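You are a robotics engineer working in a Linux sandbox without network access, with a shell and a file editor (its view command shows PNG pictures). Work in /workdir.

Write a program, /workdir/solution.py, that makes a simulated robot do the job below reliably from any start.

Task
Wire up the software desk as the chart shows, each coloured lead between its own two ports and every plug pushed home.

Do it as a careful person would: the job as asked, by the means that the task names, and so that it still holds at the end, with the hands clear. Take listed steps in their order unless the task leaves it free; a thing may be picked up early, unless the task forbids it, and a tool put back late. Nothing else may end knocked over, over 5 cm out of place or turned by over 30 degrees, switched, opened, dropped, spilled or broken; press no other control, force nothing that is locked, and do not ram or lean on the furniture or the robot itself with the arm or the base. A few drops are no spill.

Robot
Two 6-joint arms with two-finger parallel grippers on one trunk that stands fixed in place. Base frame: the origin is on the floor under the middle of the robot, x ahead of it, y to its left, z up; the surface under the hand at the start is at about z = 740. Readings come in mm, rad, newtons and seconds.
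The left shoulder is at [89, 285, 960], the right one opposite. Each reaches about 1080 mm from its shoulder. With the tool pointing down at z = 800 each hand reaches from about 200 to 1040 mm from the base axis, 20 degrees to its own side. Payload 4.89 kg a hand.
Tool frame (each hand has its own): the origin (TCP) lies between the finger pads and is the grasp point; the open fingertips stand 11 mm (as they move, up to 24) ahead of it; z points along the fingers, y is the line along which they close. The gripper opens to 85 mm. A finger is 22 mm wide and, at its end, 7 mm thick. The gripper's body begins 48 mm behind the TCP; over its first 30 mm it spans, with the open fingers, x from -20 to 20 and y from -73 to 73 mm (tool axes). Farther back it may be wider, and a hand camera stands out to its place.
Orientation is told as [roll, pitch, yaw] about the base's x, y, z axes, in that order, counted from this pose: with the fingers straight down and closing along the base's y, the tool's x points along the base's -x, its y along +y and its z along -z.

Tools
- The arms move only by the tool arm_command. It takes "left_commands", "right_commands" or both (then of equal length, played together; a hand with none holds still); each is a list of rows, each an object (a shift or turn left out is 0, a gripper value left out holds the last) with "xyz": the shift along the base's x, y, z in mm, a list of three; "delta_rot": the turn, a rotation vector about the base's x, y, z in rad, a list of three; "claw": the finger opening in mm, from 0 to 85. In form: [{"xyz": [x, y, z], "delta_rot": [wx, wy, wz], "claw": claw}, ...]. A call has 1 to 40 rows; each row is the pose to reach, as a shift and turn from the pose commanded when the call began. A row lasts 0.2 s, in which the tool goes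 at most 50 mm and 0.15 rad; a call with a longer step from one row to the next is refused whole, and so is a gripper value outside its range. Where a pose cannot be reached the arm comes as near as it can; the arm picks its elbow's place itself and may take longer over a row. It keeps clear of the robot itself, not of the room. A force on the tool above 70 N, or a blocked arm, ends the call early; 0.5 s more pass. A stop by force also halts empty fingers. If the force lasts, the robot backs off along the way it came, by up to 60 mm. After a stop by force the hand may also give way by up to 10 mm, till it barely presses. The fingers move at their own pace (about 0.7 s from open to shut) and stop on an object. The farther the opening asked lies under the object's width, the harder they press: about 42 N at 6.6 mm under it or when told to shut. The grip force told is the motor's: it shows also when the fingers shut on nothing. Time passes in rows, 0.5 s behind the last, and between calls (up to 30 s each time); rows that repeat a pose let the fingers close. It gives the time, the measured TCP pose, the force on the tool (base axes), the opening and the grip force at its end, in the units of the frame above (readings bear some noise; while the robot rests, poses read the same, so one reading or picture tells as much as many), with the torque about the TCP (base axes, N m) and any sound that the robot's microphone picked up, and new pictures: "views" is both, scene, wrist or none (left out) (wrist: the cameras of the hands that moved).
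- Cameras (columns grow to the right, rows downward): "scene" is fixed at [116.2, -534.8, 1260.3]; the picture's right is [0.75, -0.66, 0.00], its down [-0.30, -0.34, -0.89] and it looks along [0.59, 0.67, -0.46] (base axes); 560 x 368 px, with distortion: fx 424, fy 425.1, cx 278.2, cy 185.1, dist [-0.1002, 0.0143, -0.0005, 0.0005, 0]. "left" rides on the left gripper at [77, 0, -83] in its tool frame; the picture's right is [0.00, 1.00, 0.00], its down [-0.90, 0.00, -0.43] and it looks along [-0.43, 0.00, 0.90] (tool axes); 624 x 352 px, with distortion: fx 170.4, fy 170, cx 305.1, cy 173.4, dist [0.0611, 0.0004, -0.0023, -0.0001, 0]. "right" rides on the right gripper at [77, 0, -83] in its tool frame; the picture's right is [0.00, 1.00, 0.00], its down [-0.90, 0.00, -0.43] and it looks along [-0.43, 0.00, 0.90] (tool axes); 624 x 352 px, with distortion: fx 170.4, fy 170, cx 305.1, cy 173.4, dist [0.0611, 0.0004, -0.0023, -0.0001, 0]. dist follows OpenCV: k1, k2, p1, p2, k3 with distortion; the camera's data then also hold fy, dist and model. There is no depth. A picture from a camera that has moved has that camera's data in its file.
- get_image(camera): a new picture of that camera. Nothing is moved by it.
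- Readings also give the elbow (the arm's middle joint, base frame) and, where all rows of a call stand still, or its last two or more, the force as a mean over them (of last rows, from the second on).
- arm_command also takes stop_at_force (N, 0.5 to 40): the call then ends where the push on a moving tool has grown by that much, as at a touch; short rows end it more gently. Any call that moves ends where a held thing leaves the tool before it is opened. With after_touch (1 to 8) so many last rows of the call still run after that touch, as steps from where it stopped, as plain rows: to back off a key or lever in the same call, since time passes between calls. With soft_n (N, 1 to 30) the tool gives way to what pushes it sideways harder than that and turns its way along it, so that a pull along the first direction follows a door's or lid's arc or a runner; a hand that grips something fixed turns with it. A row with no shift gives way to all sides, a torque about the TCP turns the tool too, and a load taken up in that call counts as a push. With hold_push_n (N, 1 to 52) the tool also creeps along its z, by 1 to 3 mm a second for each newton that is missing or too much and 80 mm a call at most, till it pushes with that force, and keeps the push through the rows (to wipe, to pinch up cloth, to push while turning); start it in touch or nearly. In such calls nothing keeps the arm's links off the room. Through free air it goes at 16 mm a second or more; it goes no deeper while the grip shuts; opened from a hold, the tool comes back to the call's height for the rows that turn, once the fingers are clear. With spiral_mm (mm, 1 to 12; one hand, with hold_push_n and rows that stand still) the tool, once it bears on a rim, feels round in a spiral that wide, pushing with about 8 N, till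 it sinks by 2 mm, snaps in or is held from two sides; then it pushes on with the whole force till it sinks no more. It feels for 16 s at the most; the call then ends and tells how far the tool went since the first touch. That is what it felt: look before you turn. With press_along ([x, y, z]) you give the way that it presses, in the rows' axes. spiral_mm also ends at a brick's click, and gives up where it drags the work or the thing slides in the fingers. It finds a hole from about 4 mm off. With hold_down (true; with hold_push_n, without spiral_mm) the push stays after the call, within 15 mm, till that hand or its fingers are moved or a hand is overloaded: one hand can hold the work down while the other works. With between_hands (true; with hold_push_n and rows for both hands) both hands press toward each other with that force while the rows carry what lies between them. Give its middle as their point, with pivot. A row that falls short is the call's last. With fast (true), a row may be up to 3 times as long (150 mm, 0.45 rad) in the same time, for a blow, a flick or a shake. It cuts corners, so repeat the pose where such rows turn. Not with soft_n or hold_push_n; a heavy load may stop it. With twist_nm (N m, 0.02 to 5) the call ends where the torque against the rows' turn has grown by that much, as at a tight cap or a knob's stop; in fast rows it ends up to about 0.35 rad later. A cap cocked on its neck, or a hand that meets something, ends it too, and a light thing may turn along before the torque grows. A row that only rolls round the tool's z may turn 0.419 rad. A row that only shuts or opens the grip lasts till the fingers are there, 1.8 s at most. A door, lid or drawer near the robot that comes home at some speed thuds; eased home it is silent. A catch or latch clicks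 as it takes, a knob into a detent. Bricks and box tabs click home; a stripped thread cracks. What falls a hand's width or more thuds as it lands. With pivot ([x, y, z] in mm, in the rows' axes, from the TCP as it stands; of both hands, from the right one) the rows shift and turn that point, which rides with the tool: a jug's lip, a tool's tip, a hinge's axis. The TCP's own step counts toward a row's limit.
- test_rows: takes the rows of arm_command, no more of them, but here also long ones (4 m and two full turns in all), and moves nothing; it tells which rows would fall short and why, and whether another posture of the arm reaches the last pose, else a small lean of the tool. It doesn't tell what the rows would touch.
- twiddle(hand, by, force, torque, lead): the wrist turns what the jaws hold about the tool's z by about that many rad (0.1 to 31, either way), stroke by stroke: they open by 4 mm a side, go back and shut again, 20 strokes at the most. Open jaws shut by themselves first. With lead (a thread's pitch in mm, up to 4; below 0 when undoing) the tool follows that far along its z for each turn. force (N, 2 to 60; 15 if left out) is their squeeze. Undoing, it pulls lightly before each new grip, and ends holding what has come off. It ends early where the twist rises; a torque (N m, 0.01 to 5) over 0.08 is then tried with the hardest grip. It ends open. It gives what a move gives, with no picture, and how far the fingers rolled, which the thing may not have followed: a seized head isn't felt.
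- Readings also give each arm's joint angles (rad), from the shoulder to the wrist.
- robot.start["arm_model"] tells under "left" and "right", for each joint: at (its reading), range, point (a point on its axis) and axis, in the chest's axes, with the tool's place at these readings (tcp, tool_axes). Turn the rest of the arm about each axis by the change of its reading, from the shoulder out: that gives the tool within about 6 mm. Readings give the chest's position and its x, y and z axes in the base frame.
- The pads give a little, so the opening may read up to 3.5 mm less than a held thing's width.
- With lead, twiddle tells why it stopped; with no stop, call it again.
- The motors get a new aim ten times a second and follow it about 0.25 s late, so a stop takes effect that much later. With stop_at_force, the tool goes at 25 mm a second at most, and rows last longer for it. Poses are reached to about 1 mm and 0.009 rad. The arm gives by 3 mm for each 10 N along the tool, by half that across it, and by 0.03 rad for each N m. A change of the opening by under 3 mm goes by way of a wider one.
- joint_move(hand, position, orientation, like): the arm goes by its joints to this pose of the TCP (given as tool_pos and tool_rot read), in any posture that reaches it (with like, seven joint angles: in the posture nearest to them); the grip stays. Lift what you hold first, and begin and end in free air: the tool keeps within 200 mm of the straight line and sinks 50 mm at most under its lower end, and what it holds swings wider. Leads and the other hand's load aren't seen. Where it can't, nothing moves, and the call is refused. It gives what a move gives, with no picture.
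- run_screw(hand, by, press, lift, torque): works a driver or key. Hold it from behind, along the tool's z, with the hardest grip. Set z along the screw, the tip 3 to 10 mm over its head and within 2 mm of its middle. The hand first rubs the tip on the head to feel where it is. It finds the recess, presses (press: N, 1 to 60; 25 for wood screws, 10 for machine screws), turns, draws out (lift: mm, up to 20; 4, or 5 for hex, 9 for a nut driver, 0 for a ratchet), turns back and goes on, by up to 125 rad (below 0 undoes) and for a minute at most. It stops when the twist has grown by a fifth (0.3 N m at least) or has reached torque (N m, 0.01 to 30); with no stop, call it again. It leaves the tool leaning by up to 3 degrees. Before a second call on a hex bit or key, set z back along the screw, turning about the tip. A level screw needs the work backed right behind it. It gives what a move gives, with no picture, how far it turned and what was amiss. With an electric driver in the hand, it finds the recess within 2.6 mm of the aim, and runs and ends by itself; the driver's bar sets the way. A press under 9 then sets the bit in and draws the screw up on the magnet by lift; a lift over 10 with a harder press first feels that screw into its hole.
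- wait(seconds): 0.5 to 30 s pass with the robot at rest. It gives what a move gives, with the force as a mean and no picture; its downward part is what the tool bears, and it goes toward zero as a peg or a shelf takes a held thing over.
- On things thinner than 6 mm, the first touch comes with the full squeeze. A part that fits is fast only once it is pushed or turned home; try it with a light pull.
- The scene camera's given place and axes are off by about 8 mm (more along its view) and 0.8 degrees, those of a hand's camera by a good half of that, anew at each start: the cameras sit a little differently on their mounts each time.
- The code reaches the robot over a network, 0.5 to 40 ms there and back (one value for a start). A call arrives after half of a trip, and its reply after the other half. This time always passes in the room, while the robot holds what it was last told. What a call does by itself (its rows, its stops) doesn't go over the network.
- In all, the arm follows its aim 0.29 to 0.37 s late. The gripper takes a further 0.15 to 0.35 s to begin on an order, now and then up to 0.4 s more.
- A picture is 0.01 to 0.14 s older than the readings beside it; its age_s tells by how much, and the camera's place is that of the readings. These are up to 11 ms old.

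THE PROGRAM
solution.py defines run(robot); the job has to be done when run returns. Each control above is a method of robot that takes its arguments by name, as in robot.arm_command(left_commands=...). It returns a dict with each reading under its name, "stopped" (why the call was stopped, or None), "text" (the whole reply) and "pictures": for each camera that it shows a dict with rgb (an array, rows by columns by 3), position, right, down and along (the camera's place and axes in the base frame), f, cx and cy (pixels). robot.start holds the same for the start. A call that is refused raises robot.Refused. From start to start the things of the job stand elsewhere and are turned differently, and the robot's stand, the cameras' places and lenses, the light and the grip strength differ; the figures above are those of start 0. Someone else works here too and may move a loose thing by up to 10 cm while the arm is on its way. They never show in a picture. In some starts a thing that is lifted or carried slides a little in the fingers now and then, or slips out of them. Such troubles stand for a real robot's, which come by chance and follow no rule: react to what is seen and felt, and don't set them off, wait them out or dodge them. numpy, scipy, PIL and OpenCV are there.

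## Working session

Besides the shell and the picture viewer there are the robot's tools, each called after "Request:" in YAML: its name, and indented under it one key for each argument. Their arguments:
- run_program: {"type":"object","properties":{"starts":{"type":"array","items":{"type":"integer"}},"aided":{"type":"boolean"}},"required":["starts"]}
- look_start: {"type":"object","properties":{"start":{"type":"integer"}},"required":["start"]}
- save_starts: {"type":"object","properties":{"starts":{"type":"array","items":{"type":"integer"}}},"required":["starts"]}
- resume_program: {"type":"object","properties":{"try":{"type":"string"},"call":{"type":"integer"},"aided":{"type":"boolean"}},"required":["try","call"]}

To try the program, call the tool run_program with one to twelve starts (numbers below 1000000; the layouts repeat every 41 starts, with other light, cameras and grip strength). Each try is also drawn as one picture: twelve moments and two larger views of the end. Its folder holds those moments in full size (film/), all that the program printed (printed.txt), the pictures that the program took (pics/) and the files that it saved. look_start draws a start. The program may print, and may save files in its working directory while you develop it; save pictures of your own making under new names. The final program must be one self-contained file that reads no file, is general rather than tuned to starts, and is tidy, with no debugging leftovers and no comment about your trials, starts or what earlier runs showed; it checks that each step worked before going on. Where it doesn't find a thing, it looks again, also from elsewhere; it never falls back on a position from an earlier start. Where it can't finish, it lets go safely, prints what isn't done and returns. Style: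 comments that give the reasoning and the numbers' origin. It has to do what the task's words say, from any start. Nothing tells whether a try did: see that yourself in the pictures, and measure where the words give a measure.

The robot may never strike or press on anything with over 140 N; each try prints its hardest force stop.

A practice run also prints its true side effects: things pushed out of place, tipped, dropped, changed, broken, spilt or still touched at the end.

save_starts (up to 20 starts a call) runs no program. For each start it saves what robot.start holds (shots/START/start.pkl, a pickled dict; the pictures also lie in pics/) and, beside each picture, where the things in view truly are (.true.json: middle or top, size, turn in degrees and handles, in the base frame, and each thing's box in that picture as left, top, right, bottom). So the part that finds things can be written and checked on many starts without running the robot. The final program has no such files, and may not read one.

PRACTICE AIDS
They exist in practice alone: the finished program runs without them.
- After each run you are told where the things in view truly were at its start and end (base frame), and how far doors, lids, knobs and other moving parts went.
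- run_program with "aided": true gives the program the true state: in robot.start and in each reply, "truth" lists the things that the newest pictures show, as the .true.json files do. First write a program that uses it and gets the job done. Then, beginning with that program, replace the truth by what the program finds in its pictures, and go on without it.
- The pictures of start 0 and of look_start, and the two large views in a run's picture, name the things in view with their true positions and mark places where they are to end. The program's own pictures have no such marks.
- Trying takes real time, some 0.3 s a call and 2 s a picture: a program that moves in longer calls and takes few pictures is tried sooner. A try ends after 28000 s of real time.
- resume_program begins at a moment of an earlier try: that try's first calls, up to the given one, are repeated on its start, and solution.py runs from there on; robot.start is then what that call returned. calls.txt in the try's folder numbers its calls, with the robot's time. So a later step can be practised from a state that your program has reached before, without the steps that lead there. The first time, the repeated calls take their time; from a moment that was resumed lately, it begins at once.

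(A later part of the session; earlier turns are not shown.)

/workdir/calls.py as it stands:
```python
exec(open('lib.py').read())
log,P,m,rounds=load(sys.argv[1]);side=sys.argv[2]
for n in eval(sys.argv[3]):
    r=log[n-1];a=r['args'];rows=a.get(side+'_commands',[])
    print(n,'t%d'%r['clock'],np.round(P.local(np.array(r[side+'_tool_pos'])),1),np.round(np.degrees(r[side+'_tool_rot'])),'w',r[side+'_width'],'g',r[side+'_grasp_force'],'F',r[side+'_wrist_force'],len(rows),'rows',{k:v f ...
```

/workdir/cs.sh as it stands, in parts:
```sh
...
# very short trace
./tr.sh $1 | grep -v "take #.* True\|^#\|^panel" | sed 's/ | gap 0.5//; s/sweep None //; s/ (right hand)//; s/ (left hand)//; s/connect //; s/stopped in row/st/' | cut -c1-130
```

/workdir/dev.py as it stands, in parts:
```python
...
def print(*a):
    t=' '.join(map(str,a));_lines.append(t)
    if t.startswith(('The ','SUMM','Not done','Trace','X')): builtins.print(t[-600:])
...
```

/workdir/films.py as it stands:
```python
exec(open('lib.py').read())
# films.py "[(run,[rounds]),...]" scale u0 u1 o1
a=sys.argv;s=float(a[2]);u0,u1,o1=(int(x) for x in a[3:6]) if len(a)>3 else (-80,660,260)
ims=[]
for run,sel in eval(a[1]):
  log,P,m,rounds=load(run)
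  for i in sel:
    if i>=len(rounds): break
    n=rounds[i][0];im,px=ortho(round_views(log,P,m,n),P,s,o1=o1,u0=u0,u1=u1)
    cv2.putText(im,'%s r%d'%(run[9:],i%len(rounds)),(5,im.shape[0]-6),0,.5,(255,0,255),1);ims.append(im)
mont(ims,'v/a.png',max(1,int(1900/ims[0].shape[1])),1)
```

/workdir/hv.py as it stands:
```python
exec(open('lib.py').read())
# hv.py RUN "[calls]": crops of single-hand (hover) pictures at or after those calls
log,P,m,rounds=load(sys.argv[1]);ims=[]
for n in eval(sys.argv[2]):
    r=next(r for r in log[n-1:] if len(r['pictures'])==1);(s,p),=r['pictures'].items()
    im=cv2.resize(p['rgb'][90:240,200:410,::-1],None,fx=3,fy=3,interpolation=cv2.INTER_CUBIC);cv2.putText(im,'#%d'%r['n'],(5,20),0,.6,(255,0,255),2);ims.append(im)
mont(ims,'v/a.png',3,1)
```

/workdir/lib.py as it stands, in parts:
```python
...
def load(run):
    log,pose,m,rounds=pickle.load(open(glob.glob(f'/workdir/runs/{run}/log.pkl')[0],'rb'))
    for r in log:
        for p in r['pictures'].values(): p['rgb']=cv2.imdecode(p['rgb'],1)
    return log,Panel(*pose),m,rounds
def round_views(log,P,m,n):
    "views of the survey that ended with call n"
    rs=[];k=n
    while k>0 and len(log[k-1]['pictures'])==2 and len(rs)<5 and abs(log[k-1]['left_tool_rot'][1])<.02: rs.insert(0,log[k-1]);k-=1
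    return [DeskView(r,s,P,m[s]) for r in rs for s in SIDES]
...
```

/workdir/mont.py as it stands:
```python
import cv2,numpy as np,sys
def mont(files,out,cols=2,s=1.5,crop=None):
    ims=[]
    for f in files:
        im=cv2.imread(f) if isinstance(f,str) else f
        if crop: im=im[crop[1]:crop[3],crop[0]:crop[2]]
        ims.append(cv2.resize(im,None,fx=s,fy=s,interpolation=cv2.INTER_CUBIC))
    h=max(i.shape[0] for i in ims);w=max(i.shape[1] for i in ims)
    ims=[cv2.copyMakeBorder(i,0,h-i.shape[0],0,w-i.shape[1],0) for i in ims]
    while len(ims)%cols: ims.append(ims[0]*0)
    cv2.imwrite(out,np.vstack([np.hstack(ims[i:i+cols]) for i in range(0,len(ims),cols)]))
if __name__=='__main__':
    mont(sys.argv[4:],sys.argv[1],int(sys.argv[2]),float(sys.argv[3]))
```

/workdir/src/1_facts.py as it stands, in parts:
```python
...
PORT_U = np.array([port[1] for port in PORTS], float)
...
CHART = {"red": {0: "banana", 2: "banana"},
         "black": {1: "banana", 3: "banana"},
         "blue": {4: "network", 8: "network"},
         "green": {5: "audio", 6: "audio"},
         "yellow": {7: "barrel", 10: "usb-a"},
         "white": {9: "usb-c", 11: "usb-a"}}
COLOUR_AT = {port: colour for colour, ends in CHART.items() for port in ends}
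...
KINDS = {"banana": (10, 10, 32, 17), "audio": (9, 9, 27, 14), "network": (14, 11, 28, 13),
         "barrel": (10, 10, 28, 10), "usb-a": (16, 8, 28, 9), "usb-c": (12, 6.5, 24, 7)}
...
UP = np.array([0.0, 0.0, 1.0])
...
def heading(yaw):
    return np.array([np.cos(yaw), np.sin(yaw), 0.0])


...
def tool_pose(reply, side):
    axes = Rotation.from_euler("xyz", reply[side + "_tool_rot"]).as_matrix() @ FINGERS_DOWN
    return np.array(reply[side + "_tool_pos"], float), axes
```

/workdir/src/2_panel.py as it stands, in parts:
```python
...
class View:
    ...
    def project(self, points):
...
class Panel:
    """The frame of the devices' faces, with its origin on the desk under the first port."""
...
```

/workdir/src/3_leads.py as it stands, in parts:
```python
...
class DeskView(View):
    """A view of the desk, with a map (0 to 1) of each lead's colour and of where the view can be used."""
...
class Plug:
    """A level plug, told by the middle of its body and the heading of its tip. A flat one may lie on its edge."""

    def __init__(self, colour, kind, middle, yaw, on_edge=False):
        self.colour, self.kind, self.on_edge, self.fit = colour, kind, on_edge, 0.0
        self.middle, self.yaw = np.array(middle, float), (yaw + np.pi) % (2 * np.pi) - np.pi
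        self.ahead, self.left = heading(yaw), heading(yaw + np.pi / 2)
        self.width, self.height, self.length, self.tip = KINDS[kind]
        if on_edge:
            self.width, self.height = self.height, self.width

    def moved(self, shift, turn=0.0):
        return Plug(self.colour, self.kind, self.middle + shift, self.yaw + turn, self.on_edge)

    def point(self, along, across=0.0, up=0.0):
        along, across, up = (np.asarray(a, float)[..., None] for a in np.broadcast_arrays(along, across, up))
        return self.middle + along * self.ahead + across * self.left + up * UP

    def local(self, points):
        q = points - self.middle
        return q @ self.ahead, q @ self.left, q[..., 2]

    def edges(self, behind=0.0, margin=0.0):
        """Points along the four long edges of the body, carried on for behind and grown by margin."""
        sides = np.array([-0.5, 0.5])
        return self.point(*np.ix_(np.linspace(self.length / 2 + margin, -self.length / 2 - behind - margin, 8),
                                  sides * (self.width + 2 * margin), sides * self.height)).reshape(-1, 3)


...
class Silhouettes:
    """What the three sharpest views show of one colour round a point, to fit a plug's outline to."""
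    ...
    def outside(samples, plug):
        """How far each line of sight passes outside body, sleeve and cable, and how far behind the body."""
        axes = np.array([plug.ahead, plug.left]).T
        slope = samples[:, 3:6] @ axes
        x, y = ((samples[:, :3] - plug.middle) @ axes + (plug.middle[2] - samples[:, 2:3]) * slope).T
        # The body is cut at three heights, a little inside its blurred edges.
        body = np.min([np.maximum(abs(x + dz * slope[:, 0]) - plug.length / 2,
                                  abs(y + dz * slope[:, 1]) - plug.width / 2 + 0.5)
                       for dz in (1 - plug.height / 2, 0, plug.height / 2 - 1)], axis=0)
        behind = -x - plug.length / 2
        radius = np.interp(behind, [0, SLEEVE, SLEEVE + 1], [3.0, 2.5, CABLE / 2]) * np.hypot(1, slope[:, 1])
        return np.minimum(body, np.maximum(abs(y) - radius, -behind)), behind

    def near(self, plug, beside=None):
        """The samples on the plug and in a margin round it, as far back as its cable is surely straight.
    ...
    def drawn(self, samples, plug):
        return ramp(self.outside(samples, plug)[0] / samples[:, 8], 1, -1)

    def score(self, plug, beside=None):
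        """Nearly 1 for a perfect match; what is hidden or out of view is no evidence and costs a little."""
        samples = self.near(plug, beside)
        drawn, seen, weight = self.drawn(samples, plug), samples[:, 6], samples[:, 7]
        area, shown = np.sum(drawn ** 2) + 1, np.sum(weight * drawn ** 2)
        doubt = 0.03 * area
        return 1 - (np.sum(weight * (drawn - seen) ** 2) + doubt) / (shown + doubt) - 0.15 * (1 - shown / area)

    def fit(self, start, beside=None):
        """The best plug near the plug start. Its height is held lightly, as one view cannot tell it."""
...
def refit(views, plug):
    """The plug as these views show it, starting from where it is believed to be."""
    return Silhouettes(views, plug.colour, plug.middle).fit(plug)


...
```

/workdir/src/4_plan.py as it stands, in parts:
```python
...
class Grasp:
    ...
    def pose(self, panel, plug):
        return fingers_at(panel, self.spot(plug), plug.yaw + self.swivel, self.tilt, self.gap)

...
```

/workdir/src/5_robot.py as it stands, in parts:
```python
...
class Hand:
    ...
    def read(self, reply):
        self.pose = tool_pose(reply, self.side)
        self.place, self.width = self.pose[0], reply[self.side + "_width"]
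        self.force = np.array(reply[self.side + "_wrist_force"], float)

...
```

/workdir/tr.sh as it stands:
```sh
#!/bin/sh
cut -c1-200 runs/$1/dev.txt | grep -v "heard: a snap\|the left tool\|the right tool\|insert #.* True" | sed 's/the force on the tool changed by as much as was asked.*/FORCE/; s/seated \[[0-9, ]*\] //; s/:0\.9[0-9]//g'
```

View /workdir/v/a.png

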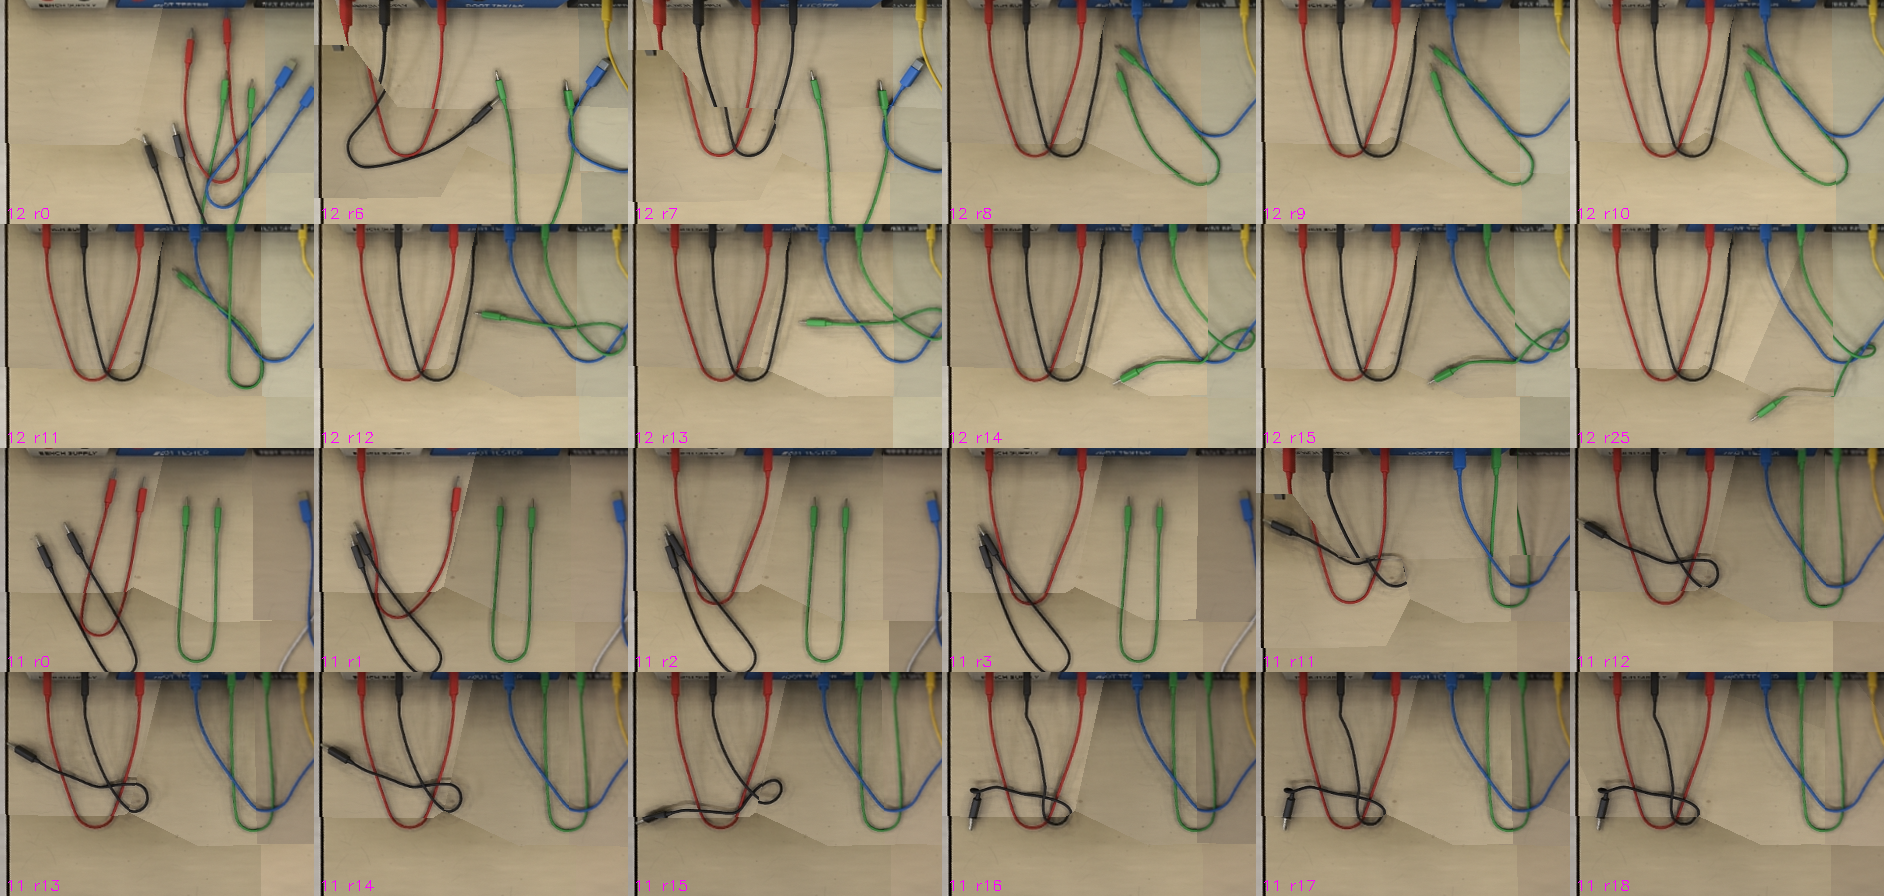

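```bash
cd /workdir && cat > t12.py <<'E'
exec(open('lib.py').read())
rows=[]
for run in sorted(glob.glob('runs/016_*')):
    run=run[5:];log,pose,m,rounds=pickle.load(open(f'runs/{run}/log.pkl','rb'));P=Panel(*pose)
    for i,(n,seated,loose) in enumerate(rounds):
        tr={}
        for r in log[n-3:n]:
            for t in r.get('truth',[]):
                if 'plug' in t['name']: tr[(t['name'],tuple(t['centre']))]=t
        for k,(c,kind,mid,yaw,edge) in loose.items():
            ts=[t for t in tr.values() if t['name'].startswith(c) and t['centre'][2]<768]
            if not ts: continue
            t=min(ts,key=lambda t:np.linalg.norm(np.array(t['centre'])-mid))
            rows.append((run,i,k,kind,mid,yaw,t))
pickle.dump(rows,open('v/rows.pkl','wb'))
print(len(rows),rows[0][-1])
import collections
print(collections.Counter(r[-1].get('tilt') for r in rows))
last=None
for run,i,k,kind,mid,yaw,t in rows:
    if abs(t.get('tilt',0)-90)>3 and (run,k,t['centre'])!=last:
        last=(run,k,t['centre']);print(run[4:],i,k,kind,'z %.1f'%(mid[2]-740),round(np.degrees(yaw)),'true',t['centre'],t.get('yaw'),t.get('tilt'),t.get('foot_top_z'))
E
python t12.py | cut -c1-250 | head -60
```

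```text
818 {'name': 'red banana plug', 'centre': [673.0, 229.0, 745.0], 'size': [10.0, 10.0, 49.0], 'yaw': -92.0, 'tilt': 90, 'foot_top_z': [740.0, 750.0]}
Counter({90: 732, 88: 31, 87: 12, 89: 10, 76: 9, 75: 6, 78: 4, 77: 4, 74: 3, 86: 2, 80: 2, 85: 2, 79: 1})
start1 5 10 usb-a z 5.8 -75 true [680.0, -280.0, 745.0] -164.0 86 [739.0, 751.0]
start11 8 3 banana z 8.1 75 true [730.0, 377.0, 746.0] -15.0 80 [737.0, 756.0]
start11 9 3 banana z 11.4 57 true [730.0, 378.0, 747.0] -21.0 76 [735.0, 760.0]
start11 14 3 banana z 11.9 58 true [729.0, 379.0, 747.0] -20.0 76 [735.0, 760.0]
start11 15 3 banana z 6.7 -68 true [637.0, 375.0, 747.0] 15.0 78 [736.0, 758.0]
start11 16 3 banana z 8.7 176 true [644.0, 363.0, 747.0] -71.0 77 [736.0, 759.0]
start12 8 6 audio z 8.1 52 true [715.0, 54.0, 747.0] -44.0 74 [737.0, 757.0]
start12 11 6 audio z 6.4 51 true [716.0, 55.0, 745.0] -42.0 80 [737.0, 754.0]
start12 12 6 audio z 9.2 80 true [664.0, 67.0, 746.0] -11.0 78 [737.0, 754.0]
start12 13 6 audio z 8.2 89 true [653.0, 52.0, 746.0] -2.0 77 [736.0, 756.0]
start12 14 6 audio z 7.7 119 true [578.0, 53.0, 746.0] 18.0 79 [736.0, 757.0]
start12 16 6 audio z 7.8 119 true [577.0, 53.0, 746.0] 16.0 78 [736.0, 757.0]
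start12 17 6 audio z 7.5 119 true [569.0, 42.0, 747.0] 15.0 75 [735.0, 758.0]
start12 19 6 audio z 7.9 119 true [568.0, 42.0, 747.0] 16.0 75 [735.0, 758.0]
start12 20 6 audio z 7.2 126 true [583.0, 16.0, 747.0] 31.0 75 [736.0, 757.0]
start12 23 6 audio z 5.7 124 true [528.0, 42.0, 746.0] -12.0 76 [736.0, 757.0]
start16 13 10 usb-a z 6.1 -26 true [854.0, -431.0, 745.0] -117.0 85 [739.0, 751.0]
start9 10 10 usb-a z 5.4 -60 true [671.0, -328.0, 745.0] -151.0 86 [739.0, 751.0]
start9 12 4 network z 6.9 -27 true [699.0, -39.0, 746.0] -116.0 85 [739.0, 753.0]
```

```bash
cd /workdir && python - <<'E'
def sub(p,a,b,n=1):
    s=open(p).read();assert s.count(a)>=1,(p,a);open(p,'w').write(s.replace(a,b))
p='src/3_leads.py'
sub(p,'''    """A level plug, told by the middle of its body and the heading of its tip. A flat one may lie on its edge."""

    def __init__(self, colour, kind, middle, yaw, on_edge=False):
        self.colour, self.kind, self.on_edge, self.fit = colour, kind, on_edge, 0.0
        self.middle, self.yaw = np.array(middle, float), (yaw + np.pi) % (2 * np.pi) - np.pi
        self.ahead, self.left = heading(yaw), heading(yaw + np.pi / 2)
''','''    """A plug, told by the middle of its body, the heading of its tip and how far that dips. It may lie on its edge."""

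    def __init__(self, colour, kind, middle, yaw, on_edge=False, dip=0.0):
        self.colour, self.kind, self.on_edge, self.dip, self.fit = colour, kind, on_edge, dip, 0.0
        self.middle, self.yaw = np.array(middle, float), (yaw + np.pi) % (2 * np.pi) - np.pi
        self.ahead, self.left = heading(yaw), heading(yaw + np.pi / 2)
        self.axes = np.array([np.cos(dip) * self.ahead - np.sin(dip) * UP, self.left,
                              np.sin(dip) * self.ahead + np.cos(dip) * UP]).T
''')
sub(p,'''    def moved(self, shift, turn=0.0):
        return Plug(self.colour, self.kind, self.middle + shift, self.yaw + turn, self.on_edge)

    def point(self, along, across=0.0, up=0.0):
        along, across, up = (np.asarray(a, float)[..., None] for a in np.broadcast_arrays(along, across, up))
        return self.middle + along * self.ahead + across * self.left + up * UP

    def local(self, points):
        q = points - self.middle
        return q @ self.ahead, q @ self.left, q[..., 2]
''','''    def moved(self, shift, turn=0.0, dip=0.0):
        return Plug(self.colour, self.kind, self.middle + shift, self.yaw + turn, self.on_edge, self.dip + dip)

    def point(self, along, across=0.0, up=0.0):
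        return self.middle + np.stack(np.broadcast_arrays(along, across, up), -1) @ self.axes.T

    def local(self, points):
        return tuple(np.moveaxis((points - self.middle) @ self.axes, -1, 0))
''')
sub(p,'''        axes = np.array([plug.ahead, plug.left]).T
        slope = samples[:, 3:6] @ axes
        x, y = ((samples[:, :3] - plug.middle) @ axes + (plug.middle[2] - samples[:, 2:3]) * slope).T
''','''        start, slope = (samples[:, :3] - plug.middle) @ plug.axes, samples[:, 3:6] @ plug.axes
        slope /= slope[:, 2:]
        x, y, _ = (start - start[:, 2:] * slope).T
''')
E
cat > t13.py <<'E'
exec(open('lib.py').read())
from multiprocessing import Pool
rows=pickle.load(open('v/rows.pkl','rb'))
def fitdip(S,start,P,mode):
    plug=start
    for _ in range(2):
        samples=S.near(plug)
        def make(c):
            t=plug.moved(c[:3],c[3],c[4])
            return t
        def misses(c):
            t=make(c)
            low=min(t.point(t.length/2,0,-t.height/2)[2],t.point(t.length/2+t.tip,0,-1.8)[2],t.point(-t.length/2,0,-t.height/2)[2])-P.desk_z
            return np.append(samples[:,7]*(S.drawn(samples,t)-samples[:,6]),[mode*low,t.dip/0.3])
        c=least_squares(misses,np.zeros(5),x_scale=[1,1,1,.1,.1],max_nfev=15,xtol=1e-3,ftol=1e-3).x
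        plug=make(c)
    plug.fit=S.score(plug);return plug
def work(run):
    log,P,m,rounds=load(run);out=[];cache={};seen=set()
    for r_,i,k,kind,mid,yaw,t in rows:
        if r_!=run: continue
        key=(k,tuple(t['centre']))
        if key in seen and t['tilt']>84: continue
        seen.add(key)
        if i not in cache: cache={i:round_views(log,P,m,rounds[i][0])}
        p=Plug(COLOUR_AT[k],kind,mid,yaw);S=Silhouettes(cache[i],p.colour,p.middle);p=S.fit(p)
        a=fitdip(S,p.moved(0,0,.05),P,0.3);b=fitdip(S,p.moved(0,0,.05),P,2.0)
        out.append((run,i,k,kind,90-t['tilt'],p.fit,p.middle[2]-P.desk_z-p.height/2,np.degrees(a.dip),a.fit,np.degrees(b.dip),b.fit))
    return out
if __name__=='__main__':
    res=sum(Pool(4).map(work,sorted({r[0] for r in rows})),[]);pickle.dump(res,open('v/res.pkl','wb'))
    for r in res:
        if r[4]>3: print(r[0][4:],*r[1:5],' '.join('%.2f'%x for x in r[5:]))
    for kind in KINDS:
        a=np.array([r[5:] for r in res if r[3]==kind and r[4]<=3 and r[5]>.7])
        if len(a): print(kind,len(a),'lift',np.percentile(a[:,1],[2,50,98]).round(1),'free',np.percentile(a[:,2],[2,50,98]).round(1),'rest',np.percentile(a[:,4],[2,50,98]).round(1),'gain',np.percentile(a[:,5]-a[:,0],[2,50,98]).round(3))
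E
nproc; time python t13.py
```

```text
2
start1 5 10 usb-a 4 0.93 2.06 0.53 0.93 3.17 0.93
start11 8 3 banana 10 0.66 2.85 9.94 0.72 8.84 0.72
start11 9 3 banana 14 0.58 8.62 12.75 0.61 14.19 0.61
start11 10 3 banana 14 0.58 8.57 12.39 0.62 14.67 0.61
start11 11 3 banana 14 0.58 6.25 16.65 0.75 13.80 0.73
start11 12 3 banana 14 0.61 7.94 11.24 0.63 13.32 0.63
start11 13 3 banana 14 0.60 8.93 13.40 0.63 14.55 0.63
start11 14 3 banana 14 0.59 9.38 12.30 0.62 14.99 0.62
start11 15 3 banana 12 0.66 1.55 0.93 0.65 3.51 0.64
start11 16 3 banana 13 0.77 4.02 13.78 0.78 12.16 0.78
start11 17 3 banana 13 0.73 3.23 13.14 0.75 10.76 0.74
start11 18 3 banana 13 0.73 3.60 15.00 0.76 12.05 0.76
start12 8 6 audio 16 0.88 4.10 13.79 0.93 14.25 0.93
start12 9 6 audio 16 0.88 4.98 14.83 0.93 15.66 0.93
start12 10 6 audio 16 0.88 4.22 14.44 0.93 14.67 0.93
start12 11 6 audio 10 0.91 2.24 8.39 0.93 8.36 0.93
start12 12 6 audio 12 0.79 6.43 10.85 0.80 15.56 0.80
start12 13 6 audio 13 0.87 4.33 15.38 0.92 12.37 0.92
start12 14 6 audio 11 0.83 4.13 11.61 0.85 11.29 0.85
start12 15 6 audio 12 0.83 4.96 12.14 0.85 12.37 0.85
start12 16 6 audio 12 0.83 4.29 11.19 0.85 11.33 0.85
start12 17 6 audio 15 0.89 3.74 14.08 0.92 13.45 0.92
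start12 18 6 audio 15 0.89 3.98 13.99 0.92 13.72 0.92
start12 19 6 audio 15 0.89 4.32 14.47 0.92 14.20 0.92
start12 20 6 audio 15 0.90 3.48 12.68 0.92 12.20 0.92
start12 21 6 audio 15 0.89 3.94 13.07 0.93 12.84 0.93
start12 22 6 audio 15 0.89 3.80 13.09 0.93 12.75 0.92
start12 23 6 audio 14 0.67 3.04 15.90 0.81 13.29 0.81
start12 24 6 audio 14 0.70 1.78 11.42 0.75 11.09 0.74
start12 25 6 audio 14 0.74 1.09 5.20 0.75 6.03 0.75
start16 13 10 usb-a 5 0.93 3.12 3.70 0.93 6.09 0.93
start9 10 10 usb-a 4 0.94 1.48 3.03 0.94 3.41 0.94
start9 12 4 network 5 0.93 1.46 3.95 0.93 3.85 0.93
banana 84 lift [-1.3 -0.2  1.6] free [-2.6  0.3  4.6] rest [-0.9 -0.   3.7] gain [-0.007 -0.     0.006]
audio 44 lift [-1.1 -0.6  0.5] free [-1.7 -0.4  2. ] rest [-1.2 -0.   1.2] gain [-0.002  0.     0.002]
network 48 lift [-1.  -0.2  1.4] free [-2.   0.2  3.9] rest [-1.9  0.   2.7] gain [-0.     0.001  0.003]
barrel 14 lift [-1.1 -0.5  0.3] free [-1.7 -0.9  0.4] rest [-1.8 -0.6  0. ] gain [-0.002 -0.     0.001]
usb-a 25 lift [-0.9  0.2  1.8] free [-4.9 -2.   1.5] rest [-4.2 -1.1  3.2] gain [-0.003  0.     0.004]
real	2m7.582s
user	3m40.458s
sys	0m10.936s
```

```bash
cd /workdir && cat > t14.py <<'E'
exec(open('lib.py').read())
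data=[]
for run in sorted(glob.glob('runs/016_*')+glob.glob('runs/009_*')+glob.glob('runs/01[7-9]_*')):
    run=run[5:];log,pose,m,rounds=pickle.load(open(f'runs/{run}/log.pkl','rb'));P=Panel(*pose)
    for (n,s0,l0),(n1,s1,l1) in zip(rounds,rounds[1:]):
        new=s1-s0
        if len(new)!=1: continue
        k,=new;o,=[e for e in CHART[COLOUR_AT[k]] if e!=k]
        if o in s0 or o not in l0 or o not in l1 or k not in l0: continue
        a=np.array(P.local(l0[k][2]))[:2];b=np.array(P.local(l0[o][2]))[:2];c=np.array(P.local(l1[o][2]))[:2]
        data.append((run,k,a,l0[k][3],b,l0[o][3],np.array([PORT_U[k],15.]),c,l1[o][3]))
pickle.dump(data,open('v/sib.pkl','wb'))
im=np.full((900,1900,3),255,np.uint8)
X=[];Y=[]
for run,k,a,ya,b,yb,p,c,yc in data:
    s=np.sign(b[0]-a[0]) # sibling side -> +u
    d=p-a;e=c-b
    X.append((d[0]*s,d[1],-np.sin(ya)*s,b[1]));Y.append((e[0]*s,e[1]))
X=np.array(X);Y=np.array(Y)
for i in np.argsort(X[:,0]): print(data[i][0][4:],data[i][1],X[i].round(1),Y[i].round(),'end out',round(data[i][7][1])) if i%2==0 else None
E
python t14.py
```

```text
start7 11 [-241.3 -177.2   -0.3  184.8] [12.  2.] end out 187
start16 7 [-2.288e+02 -3.550e+01 -2.000e-01  4.140e+01] [-19.   3.] end out 45
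start6 7 [-2.001e+02 -4.080e+01  1.000e-01  5.260e+01] [-5. -3.] end out 50
start0 7 [-1.956e+02 -8.770e+01 -1.000e-01  9.230e+01] [-4. -2.] end out 90
start12 0 [-1.928e+02 -4.660e+01  1.000e-01  3.420e+01] [-4.  8.] end out 43
start12 7 [-185.9  -17.     0.2   39.5] [-3. -2.] end out 38
start2 7 [-180.6 -131.1   -0.2  137.5] [ -7. -10.] end out 128
start2 7 [-180.5 -130.6   -0.2  137.5] [ -8. -10.] end out 127
start1 0 [-168.2  -18.4    0.2   43. ] [-2. -0.] end out 43
start8 7 [-1.623e+02 -8.600e+01  1.000e-01  8.140e+01] [ 11. -27.] end out 54
start2 11 [-1.618e+02 -1.360e+02 -1.000e-01  1.207e+02] [12. -5.] end out 115
start10 7 [-1.551e+02 -2.920e+01  1.000e-01  4.760e+01] [-2. -5.] end out 43
start3 0 [-145.1 -117.5   -0.   130.7] [  9. -14.] end out 117
start0 3 [-1.431e+02 -5.000e+01 -1.000e-01  6.010e+01] [-3. -2.] end out 58
start0 3 [-1.429e+02 -5.030e+01 -1.000e-01  6.050e+01] [-3. -2.] end out 58
start16 3 [-138.4  -82.6   -0.3   82.8] [  5. -15.] end out 67
start7 4 [-135.8 -110.9    0.2  137.8] [ 0. -0.] end out 138
start5 11 [-134.5  -38.3   -0.2   48.1] [-0. -3.] end out 45
start5 3 [-130.  -103.3    0.4  141.1] [ 1. -3.] end out 138
start8 3 [-120.8 -114.8    0.2  139.6] [ 0. -7.] end out 133
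start11 11 [-118.8 -153.9   -0.6  143.3] [  2. -16.] end out 127
start10 11 [-117.7 -102.1    0.2  126. ] [ 19. -33.] end out 93
start2 4 [-117.1  -39.6    0.3   69.9] [ 1. -0.] end out 70
start4 3 [-115.  -134.    -0.2  141.1] [  0. -12.] end out 130
start3 3 [-114.4  -47.4    0.4   78.1] [-1. -2.] end out 76
start10 3 [-1.143e+02 -4.530e+01 -1.000e-01  5.820e+01] [-2. -2.] end out 56
start2 3 [-111.9 -123.     0.4  155.8] [14. -9.] end out 147
start4 11 [-1.093e+02 -1.479e+02  1.000e-01  1.745e+02] [ 23. -34.] end out 140
start12 1 [ -94.3 -191.3   -0.3  183.8] [  7. -36.] end out 148
start12 1 [ -94.  -191.8   -0.3  184.3] [  7. -37.] end out 147
start1 11 [-88.6 -56.3  -0.6  43.3] [-15. -25.] end out 19
start12 6 [-84.3 -56.6   0.7  94.2] [-5.  5.] end out 99
start0 8 [-76.9 -60.9   0.2  86.1] [-1. -2.] end out 84
start5 6 [-69.1 -86.1  -0.4  81.4] [-2. -4.] end out 77
start0 6 [-69.1 -85.4  -0.1  94.2] [-2. -5.] end out 89
start3 8 [-6.230e+01 -1.155e+02  1.000e-01  1.334e+02] [ 24. -26.] end out 107
start16 8 [-60.  -80.7  -0.6  57.1] [ -9. -31.] end out 26
start16 8 [-60.  -80.6  -0.6  56.7] [ -9. -31.] end out 26
start6 8 [ -48.6 -118.5    0.3  137.9] [ 6. -5.] end out 132
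start1 8 [ -47.9 -116.9    0.5  146.5] [  9. -10.] end out 137
start7 10 [-46.6 -13.3  -0.   28.5] [ 0. -0.] end out 28
start9 6 [-46.3 -38.8   0.5  78.5] [ 2. -1.] end out 77
start8 6 [-44.  -81.3  -0.3  85.4] [-1. -4.] end out 81
start4 8 [-41.  -94.1   0.2 119.9] [ 15. -15.] end out 105
start9 8 [ -38.1 -105.7   -0.5   86.9] [-1.  2.] end out 89
start11 10 [-34.8 -23.6   0.4  57.5] [0. 0.] end out 58
start6 6 [-23.8 -48.    0.5  87.3] [ 3. -3.] end out 84
start11 8 [-20.2 -53.2   0.2  77.7] [ 1. -2.] end out 76
start16 9 [ 25.6 -51.5   0.2  78. ] [ 19. -27.] end out 51
start9 9 [ 3.500e+01 -1.263e+02  1.000e-01  1.499e+02] [ 66. -52.] end out 98
start12 5 [ 66.  -87.3  -0.3  69.6] [-1. -1.] end out 69
start0 9 [ 80.3 -39.2  -0.6  31.4] [-0.  0.] end out 32
```

```bash
cd /workdir && for s in 2 8 0 7 9; do echo == $s; ./tr.sh 016_start$s | grep -B3 "^The \|TOW\|PART" | grep -v "take #.* True\|^--" | sed 's/ | gap 0.5//; s/sweep None //; s/ (right hand)//; s/ (left hand)//; s/connect //; s/stopped in row/st/; s/loose.*//' | cut -c1-150; done
```

```text
== 2
#160 r10 t=558 
  11 white right (345,177,5) yaw -19 back 28.5 tilt 10 sw 0 open 26 cost 10.3
The white plug for hub 2: it no longer lay where it was seen.
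#167 r11 t=583 
  11 white right (345,177,6) yaw -19 back 25.5 tilt 15 sw 0 open 26 cost 7.1
The white plug for hub 2: it no longer lay where it was seen.
#174 r12 t=607 
  TOW 11 (333,211,24) (413,209,31) None
#200 r14 t=705 
  9 white right (323,115,8) yaw -20 back 22.5 tilt 15 sw 0 open 18 cost 9.0
The white plug for flasher POWER: it no longer lay where it was seen.
#207 r15 t=727 
  9 white right (324,115,7) yaw -20 back 19.5 tilt 15 sw 0 open 18 cost 9.5
The white plug for flasher POWER: it no longer lay where it was seen.
#214 r16 t=748 
  TOW 9 (344,190,24) (443,225,31) None
== 8
     #57 left hand out of reach, approached as far as the arm can: row 9 (row 9: the arm would meet the other arm; short by 15.0 mm and 0.017 rad)
     #59 st 2: FORCE
     #61 left hand out of reach, approached as far as the arm can: row 3 (row 3: joint 3 at its end (1 is at the shoulder); short by 6.0 mm and 0.035 
The yellow plug for speaker 5V: the hand did not get over it.
     #154 left hand out of reach, approached as far as the arm can: row 1 (row 1: the arm would meet the other arm; short by 8.0 mm and 0.0 rad) | st 
     #156 left hand out of reach, approached as far as the arm can: row 3 (row 3: joint 3 at its end (1 is at the shoulder); short by 11.0 mm and 0.05
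     #158 left hand out of reach, approached as far as the arm can: row 1 (row 1: joint 3 at its end (1 is at the shoulder); short by 6.0 mm and 0.035
The yellow plug for speaker 5V: the hand did not get over it.
     #199 st 1: FORCE
     #200 st 3: FORCE
     #201 left hand out of reach, approached as far as the arm can: row 3 (row 3: joint 3 at its end (1 is at the shoulder); short by 6.0 mm and 0.035
The yellow plug for speaker 5V: the hand did not get over it.
#204 r13 t=631 
  TOW 7 (543,123,24) (512,140,31) None
#230 r15 t=709 
  TOW 10 (452,196,24) (352,165,31) None
#243 r16 t=747 
  TOW 10 (487,95,24) (432,99,31) None
== 0
  11 white right (396,17,5) yaw 38 back 25.5 tilt 15 sw -20 open 34 cost 8.0
     #145 st 3: the held thing left the tool
The white plug for hub 2: the fingers closed on 0.0 mm.
#150 r9 t=483 
  TOW 11 (415,61,24) (442,136,31) None
     #197 st 7: FORCE
     #199 st 4: FORCE
  TOW 1 (51,161,24) (23,208,31) None
== 7
  3 black left (-1,95,5) yaw 10 sweep [  5. -28.] back 19.5 tilt 10 sw 0 open 20 cost 8.5
     #109 st 5: FORCE
The black plug for tester -: the fingers closed on 0.0 mm.
     #137 st 10: FORCE
     #144 st 10: FORCE
     #150 st 14: FORCE
  PART 3 (-42,104,24) None
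#226 r13 t=747 
  TOW 9 (351,187,24) (424,220,31) None
== 9
#146 r8 t=581 
  TOW 10 (583,60,24) (587,140,31) None
#194 r11 t=769 
     #200 st 9: FORCE
  PART 8 (345,114,24) None
     #238 st 4: FORCE
     #240 st 3: FORCE
The blue plug for tester SERVICE: the fingers closed on 0.1 mm.
#246 r14 t=910 
  TOW 4 (333,204,24) (432,238,31) None
```

```bash
cd /workdir && ./tr.sh 016_start8 | grep -A8 "r3 t=" | cut -c1-220; python calls.py 016_start8 left "range(56,64)"; python calls.py 016_start8 right "[56,57,58]"; python hv.py 016_start2 "[161,168,201]"; cp v/a.png v/b.png; python films.py "[('016_start8',[0,3,4,5,12,13,14,15,16,17]),('016_start2',[10,13,14,17])]" 0.9 250 660 260
```

```text
#56 r3 t=183 loose 0 2 1 4 5 6 7 10 11:0.84
  connect 7 yellow left (539,87,5) yaw 7 | gap 0.5 sweep None back 19.5 tilt 15 sw 0 open 20 cost 1.0
     #57 left hand out of reach, approached as far as the arm can: row 9 (row 9: the arm would meet the other arm; short by 15.0 mm and 0.017 rad)
     #59 stopped in row 2 (left hand): FORCE
     #61 left hand out of reach, approached as far as the arm can: row 3 (row 3: joint 3 at its end (1 is at the shoulder); short by 6.0 mm and 0.035 rad)
The yellow plug for speaker 5V: the hand did not get over it.
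#64 r4 t=207 loose 0 2 1 4 5 6:0.88 7 10 11:0.83
  connect 6 green left (264,96,4) yaw -15 | gap 0.5 sweep None back 16.5 tilt 15 sw 0 open 19 cost 1.2
    take #70 True off [ 0.3 -0.1  0.2] w 9.3 F [-0.2, 0.2, 0.8]
56 t183 [210.6  72.5 172.4] [ 0.  0. -0.] w 17.8 g 0.0 F [-0.7, 0.3, 0.6] 6 rows {'views': 'wrist'} []  []
57 t193 [527.1 110.8 158.3] [ -2. -14.   6.] w 19.5 g 0.1 F [2.8, 7.9, -1.2] 10 rows {} [20.0]  []
58 t195 [527.1 110.5 157.9] [ -3. -14.   7.] w 27.5 g 0.0 F [2.2, 8.4, -0.3] 3 rows {} [27.5]  []
59 t196 [526.8 111.1 161.7] [ -3. -13.   7.] w 27.5 g 0.0 F [0.8, 0.0, 0.1] 8 rows {'stop_at_force': 5.0} [] stopped in row 2 (left hand): the force on the too []
60 t197 [526.5 103.5 161.4] [ -2. -14.   7.] w 27.5 g 0.0 F [0.5, -0.2, 0.4] 3 rows {'stop_at_force': 5.0} []  []
61 t200 [525.9 106.6 195.3] [-0. -2.  6.] w 27.5 g 0.1 F [0.1, -0.2, 0.3] 4 rows {'stop_at_force': 5.0} []  []
62 t203 [149.6 202.9 170.2] [-0. -1. -0.] w 27.5 g 0.0 F [0.8, -0.7, 0.0] 11 rows {'views': 'wrist'} []  []
63 t205 [ 36.9  36.  168.1] [-0. -1. -0.] w 27.5 g 0.0 F [-0.2, 0.0, -0.6] 7 rows {'views': 'wrist'} []  []
56 t183 [537.3  30.9 173.8] [-0. -0. -0.] w 21.5 g 0.1 F [0.2, -0.7, -0.5] 6 rows {'views': 'wrist'} []  []
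57 t193 [619.3 182.7 246.3] [ 1. -0.  0.] w 21.5 g 0.1 F [-2.9, -8.1, -0.2] 10 rows {} []  []
58 t195 [618.7 182.6 246.2] [ 1. -0.  0.] w 21.5 g 0.1 F [-1.7, -9.1, -0.8] 0 rows {} []  []
```

View /workdir/v/a.png

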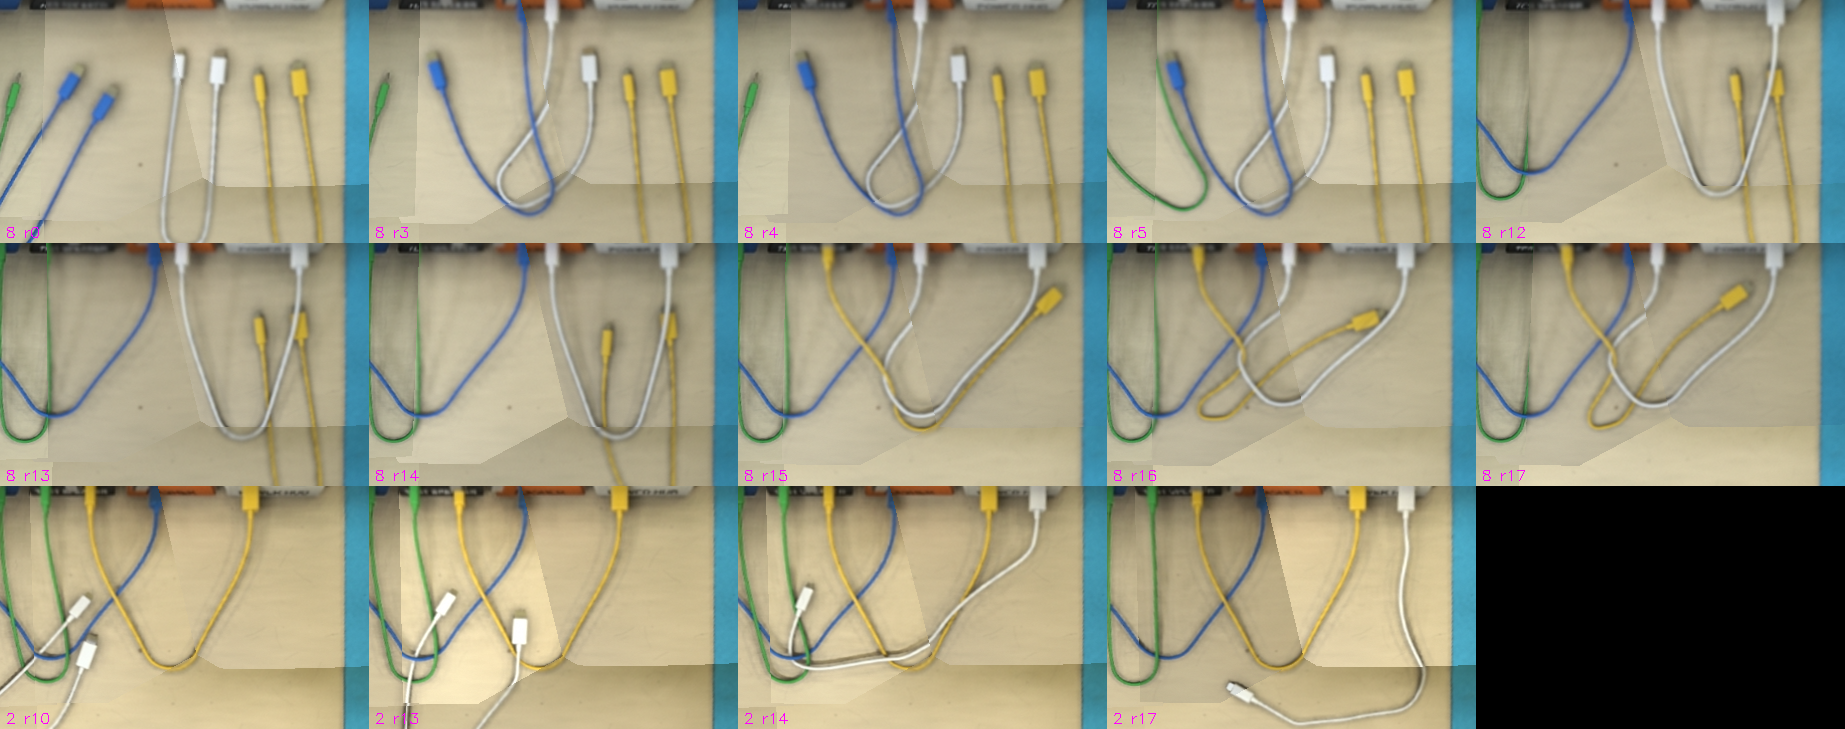

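View /workdir/v/b.png

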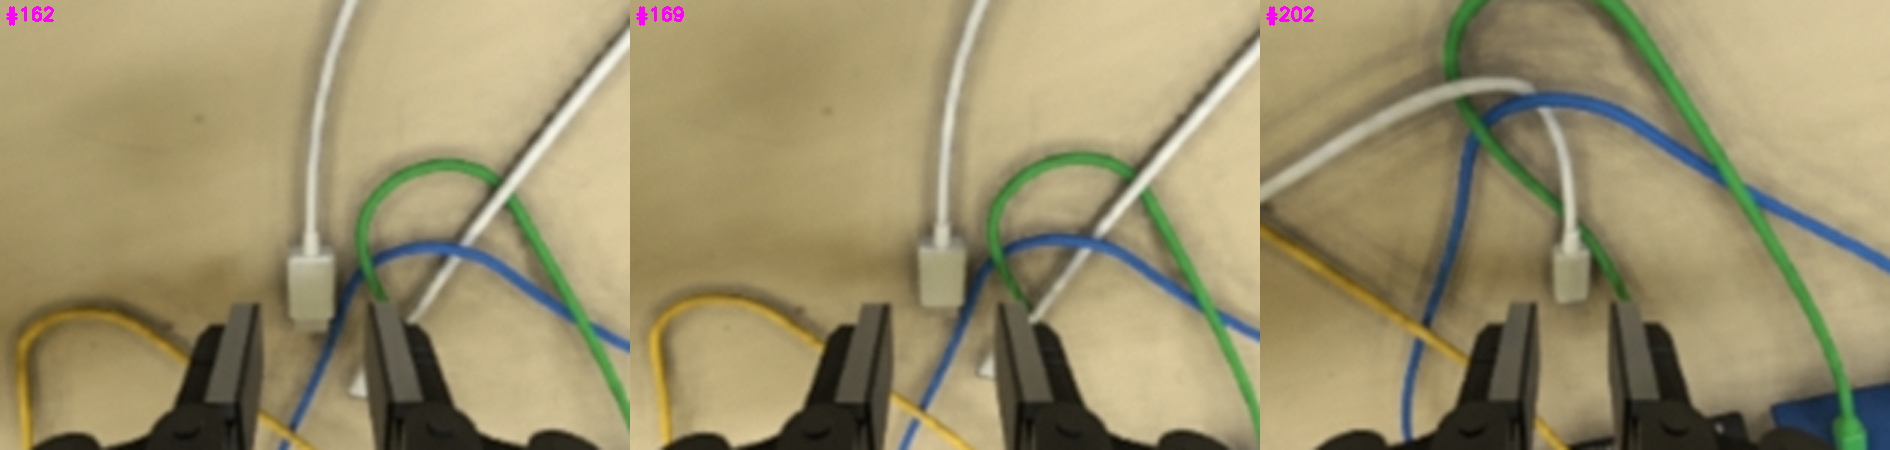

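```bash
cd /workdir && cat > t15.py <<'E'
exec(open('lib.py').read())
# hover refits of white plugs
ims=[]
for run in sorted(glob.glob('runs/016_*')):
    run=run[5:];log,P,m,rounds=load(run)
    for n,seated,loose in rounds:
        r=next((r for r in log[n:n+3] if len(r['pictures'])==1),None)
        if r is None: continue
        (s,_),=r['pictures'].items();pose=tool_pose(r,s);tip=pose[0]+70*pose[1][:,2]
        k=min(loose,key=lambda k:np.linalg.norm(loose[k][2]-tip)) if loose else None
        if k not in (9,11) or np.linalg.norm(loose[k][2]-tip)>25: continue
        v=DeskView(r,s,P,m[s]);p=Plug(*loose[k]);q=refit([v],p)
        print(run[4:],k,'%.2f'%q.fit,(q.middle-p.middle).round(1),end=' | ')
        c=v.project(p.middle).astype(int);sl=np.s_[c[1]-25:c[1]+25,c[0]-25:c[0]+25]
        ims.append(cv2.resize(np.hstack([v.rgb[sl][:,:,::-1],np.uint8(np.dstack([v.maps['white'][sl]]*3)*255)]),None,fx=2.3,fy=2.3))
mont(ims,'v/a.png',8,1)
E
python t15.py
```

```text
start0 9 0.93 [ 0.8  0.2 -1. ] | start0 11 0.89 [ 3.4  2.7 -1. ] | start0 11 0.88 [ 0.2  2.  -1.4] | start1 11 0.94 [ 1.  -0.4 -0.9] | start1 9 0.94 [ 0.1  0.2 -0.3] | start10 9 0.76 [ 0.3  0.3 -0.4] | start10 11 0.92 [ 1.   0.5 -1.2] | start10 9 0.93 [ 0.7  0.7 -0.8] | start11 11 0.95 [ 0.5 -0.3 -0.6] | start11 9 0.92 [-0.2  0.9 -0.2] | start12 11 0.70 [ 0.3 -0.4 -1.1] | start12 9 0.82 [-2.6 -1.1 -0.3] | start16 9 0.89 [-0.8 -0.5 -1. ] | start16 11 0.92 [ 1.2 -0.8 -1.1] | start2 11 0.35 [ 3.2  3.4 -0.6] | start2 11 0.25 [ 2.2  5.2 -2.2] | start2 11 0.69 [-1.1  0.3 -2.3] | start2 9 0.54 [-7.1  6.6 -0.7] | start2 9 0.67 [-7.9  4.1 -1.1] | start2 9 0.89 [-0.2  1.1 -0.7] | start5 11 0.91 [ 1.5 -1.  -0.3] | start5 9 0.92 [ 0.3 -0.7 -1. ] | start6 9 0.91 [-0.1 -0.3 -1. ] | start6 11 0.82 [ 0.8 -0.4 -0.6] | start7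 11 0.90 [ 0.5 -0.5 -1.8] | start7 9 0.75 [-0.4  2.3  0.2] | start8 9 0.92 [-1.   0.1 -0.9] | start8 11 0.92 [ 0.   0.7 -1. ] | start9 9 0.81 [-3.2  0.6 -1.4] | start9 11 0.91 [ 2. -2. -2.] | 
```

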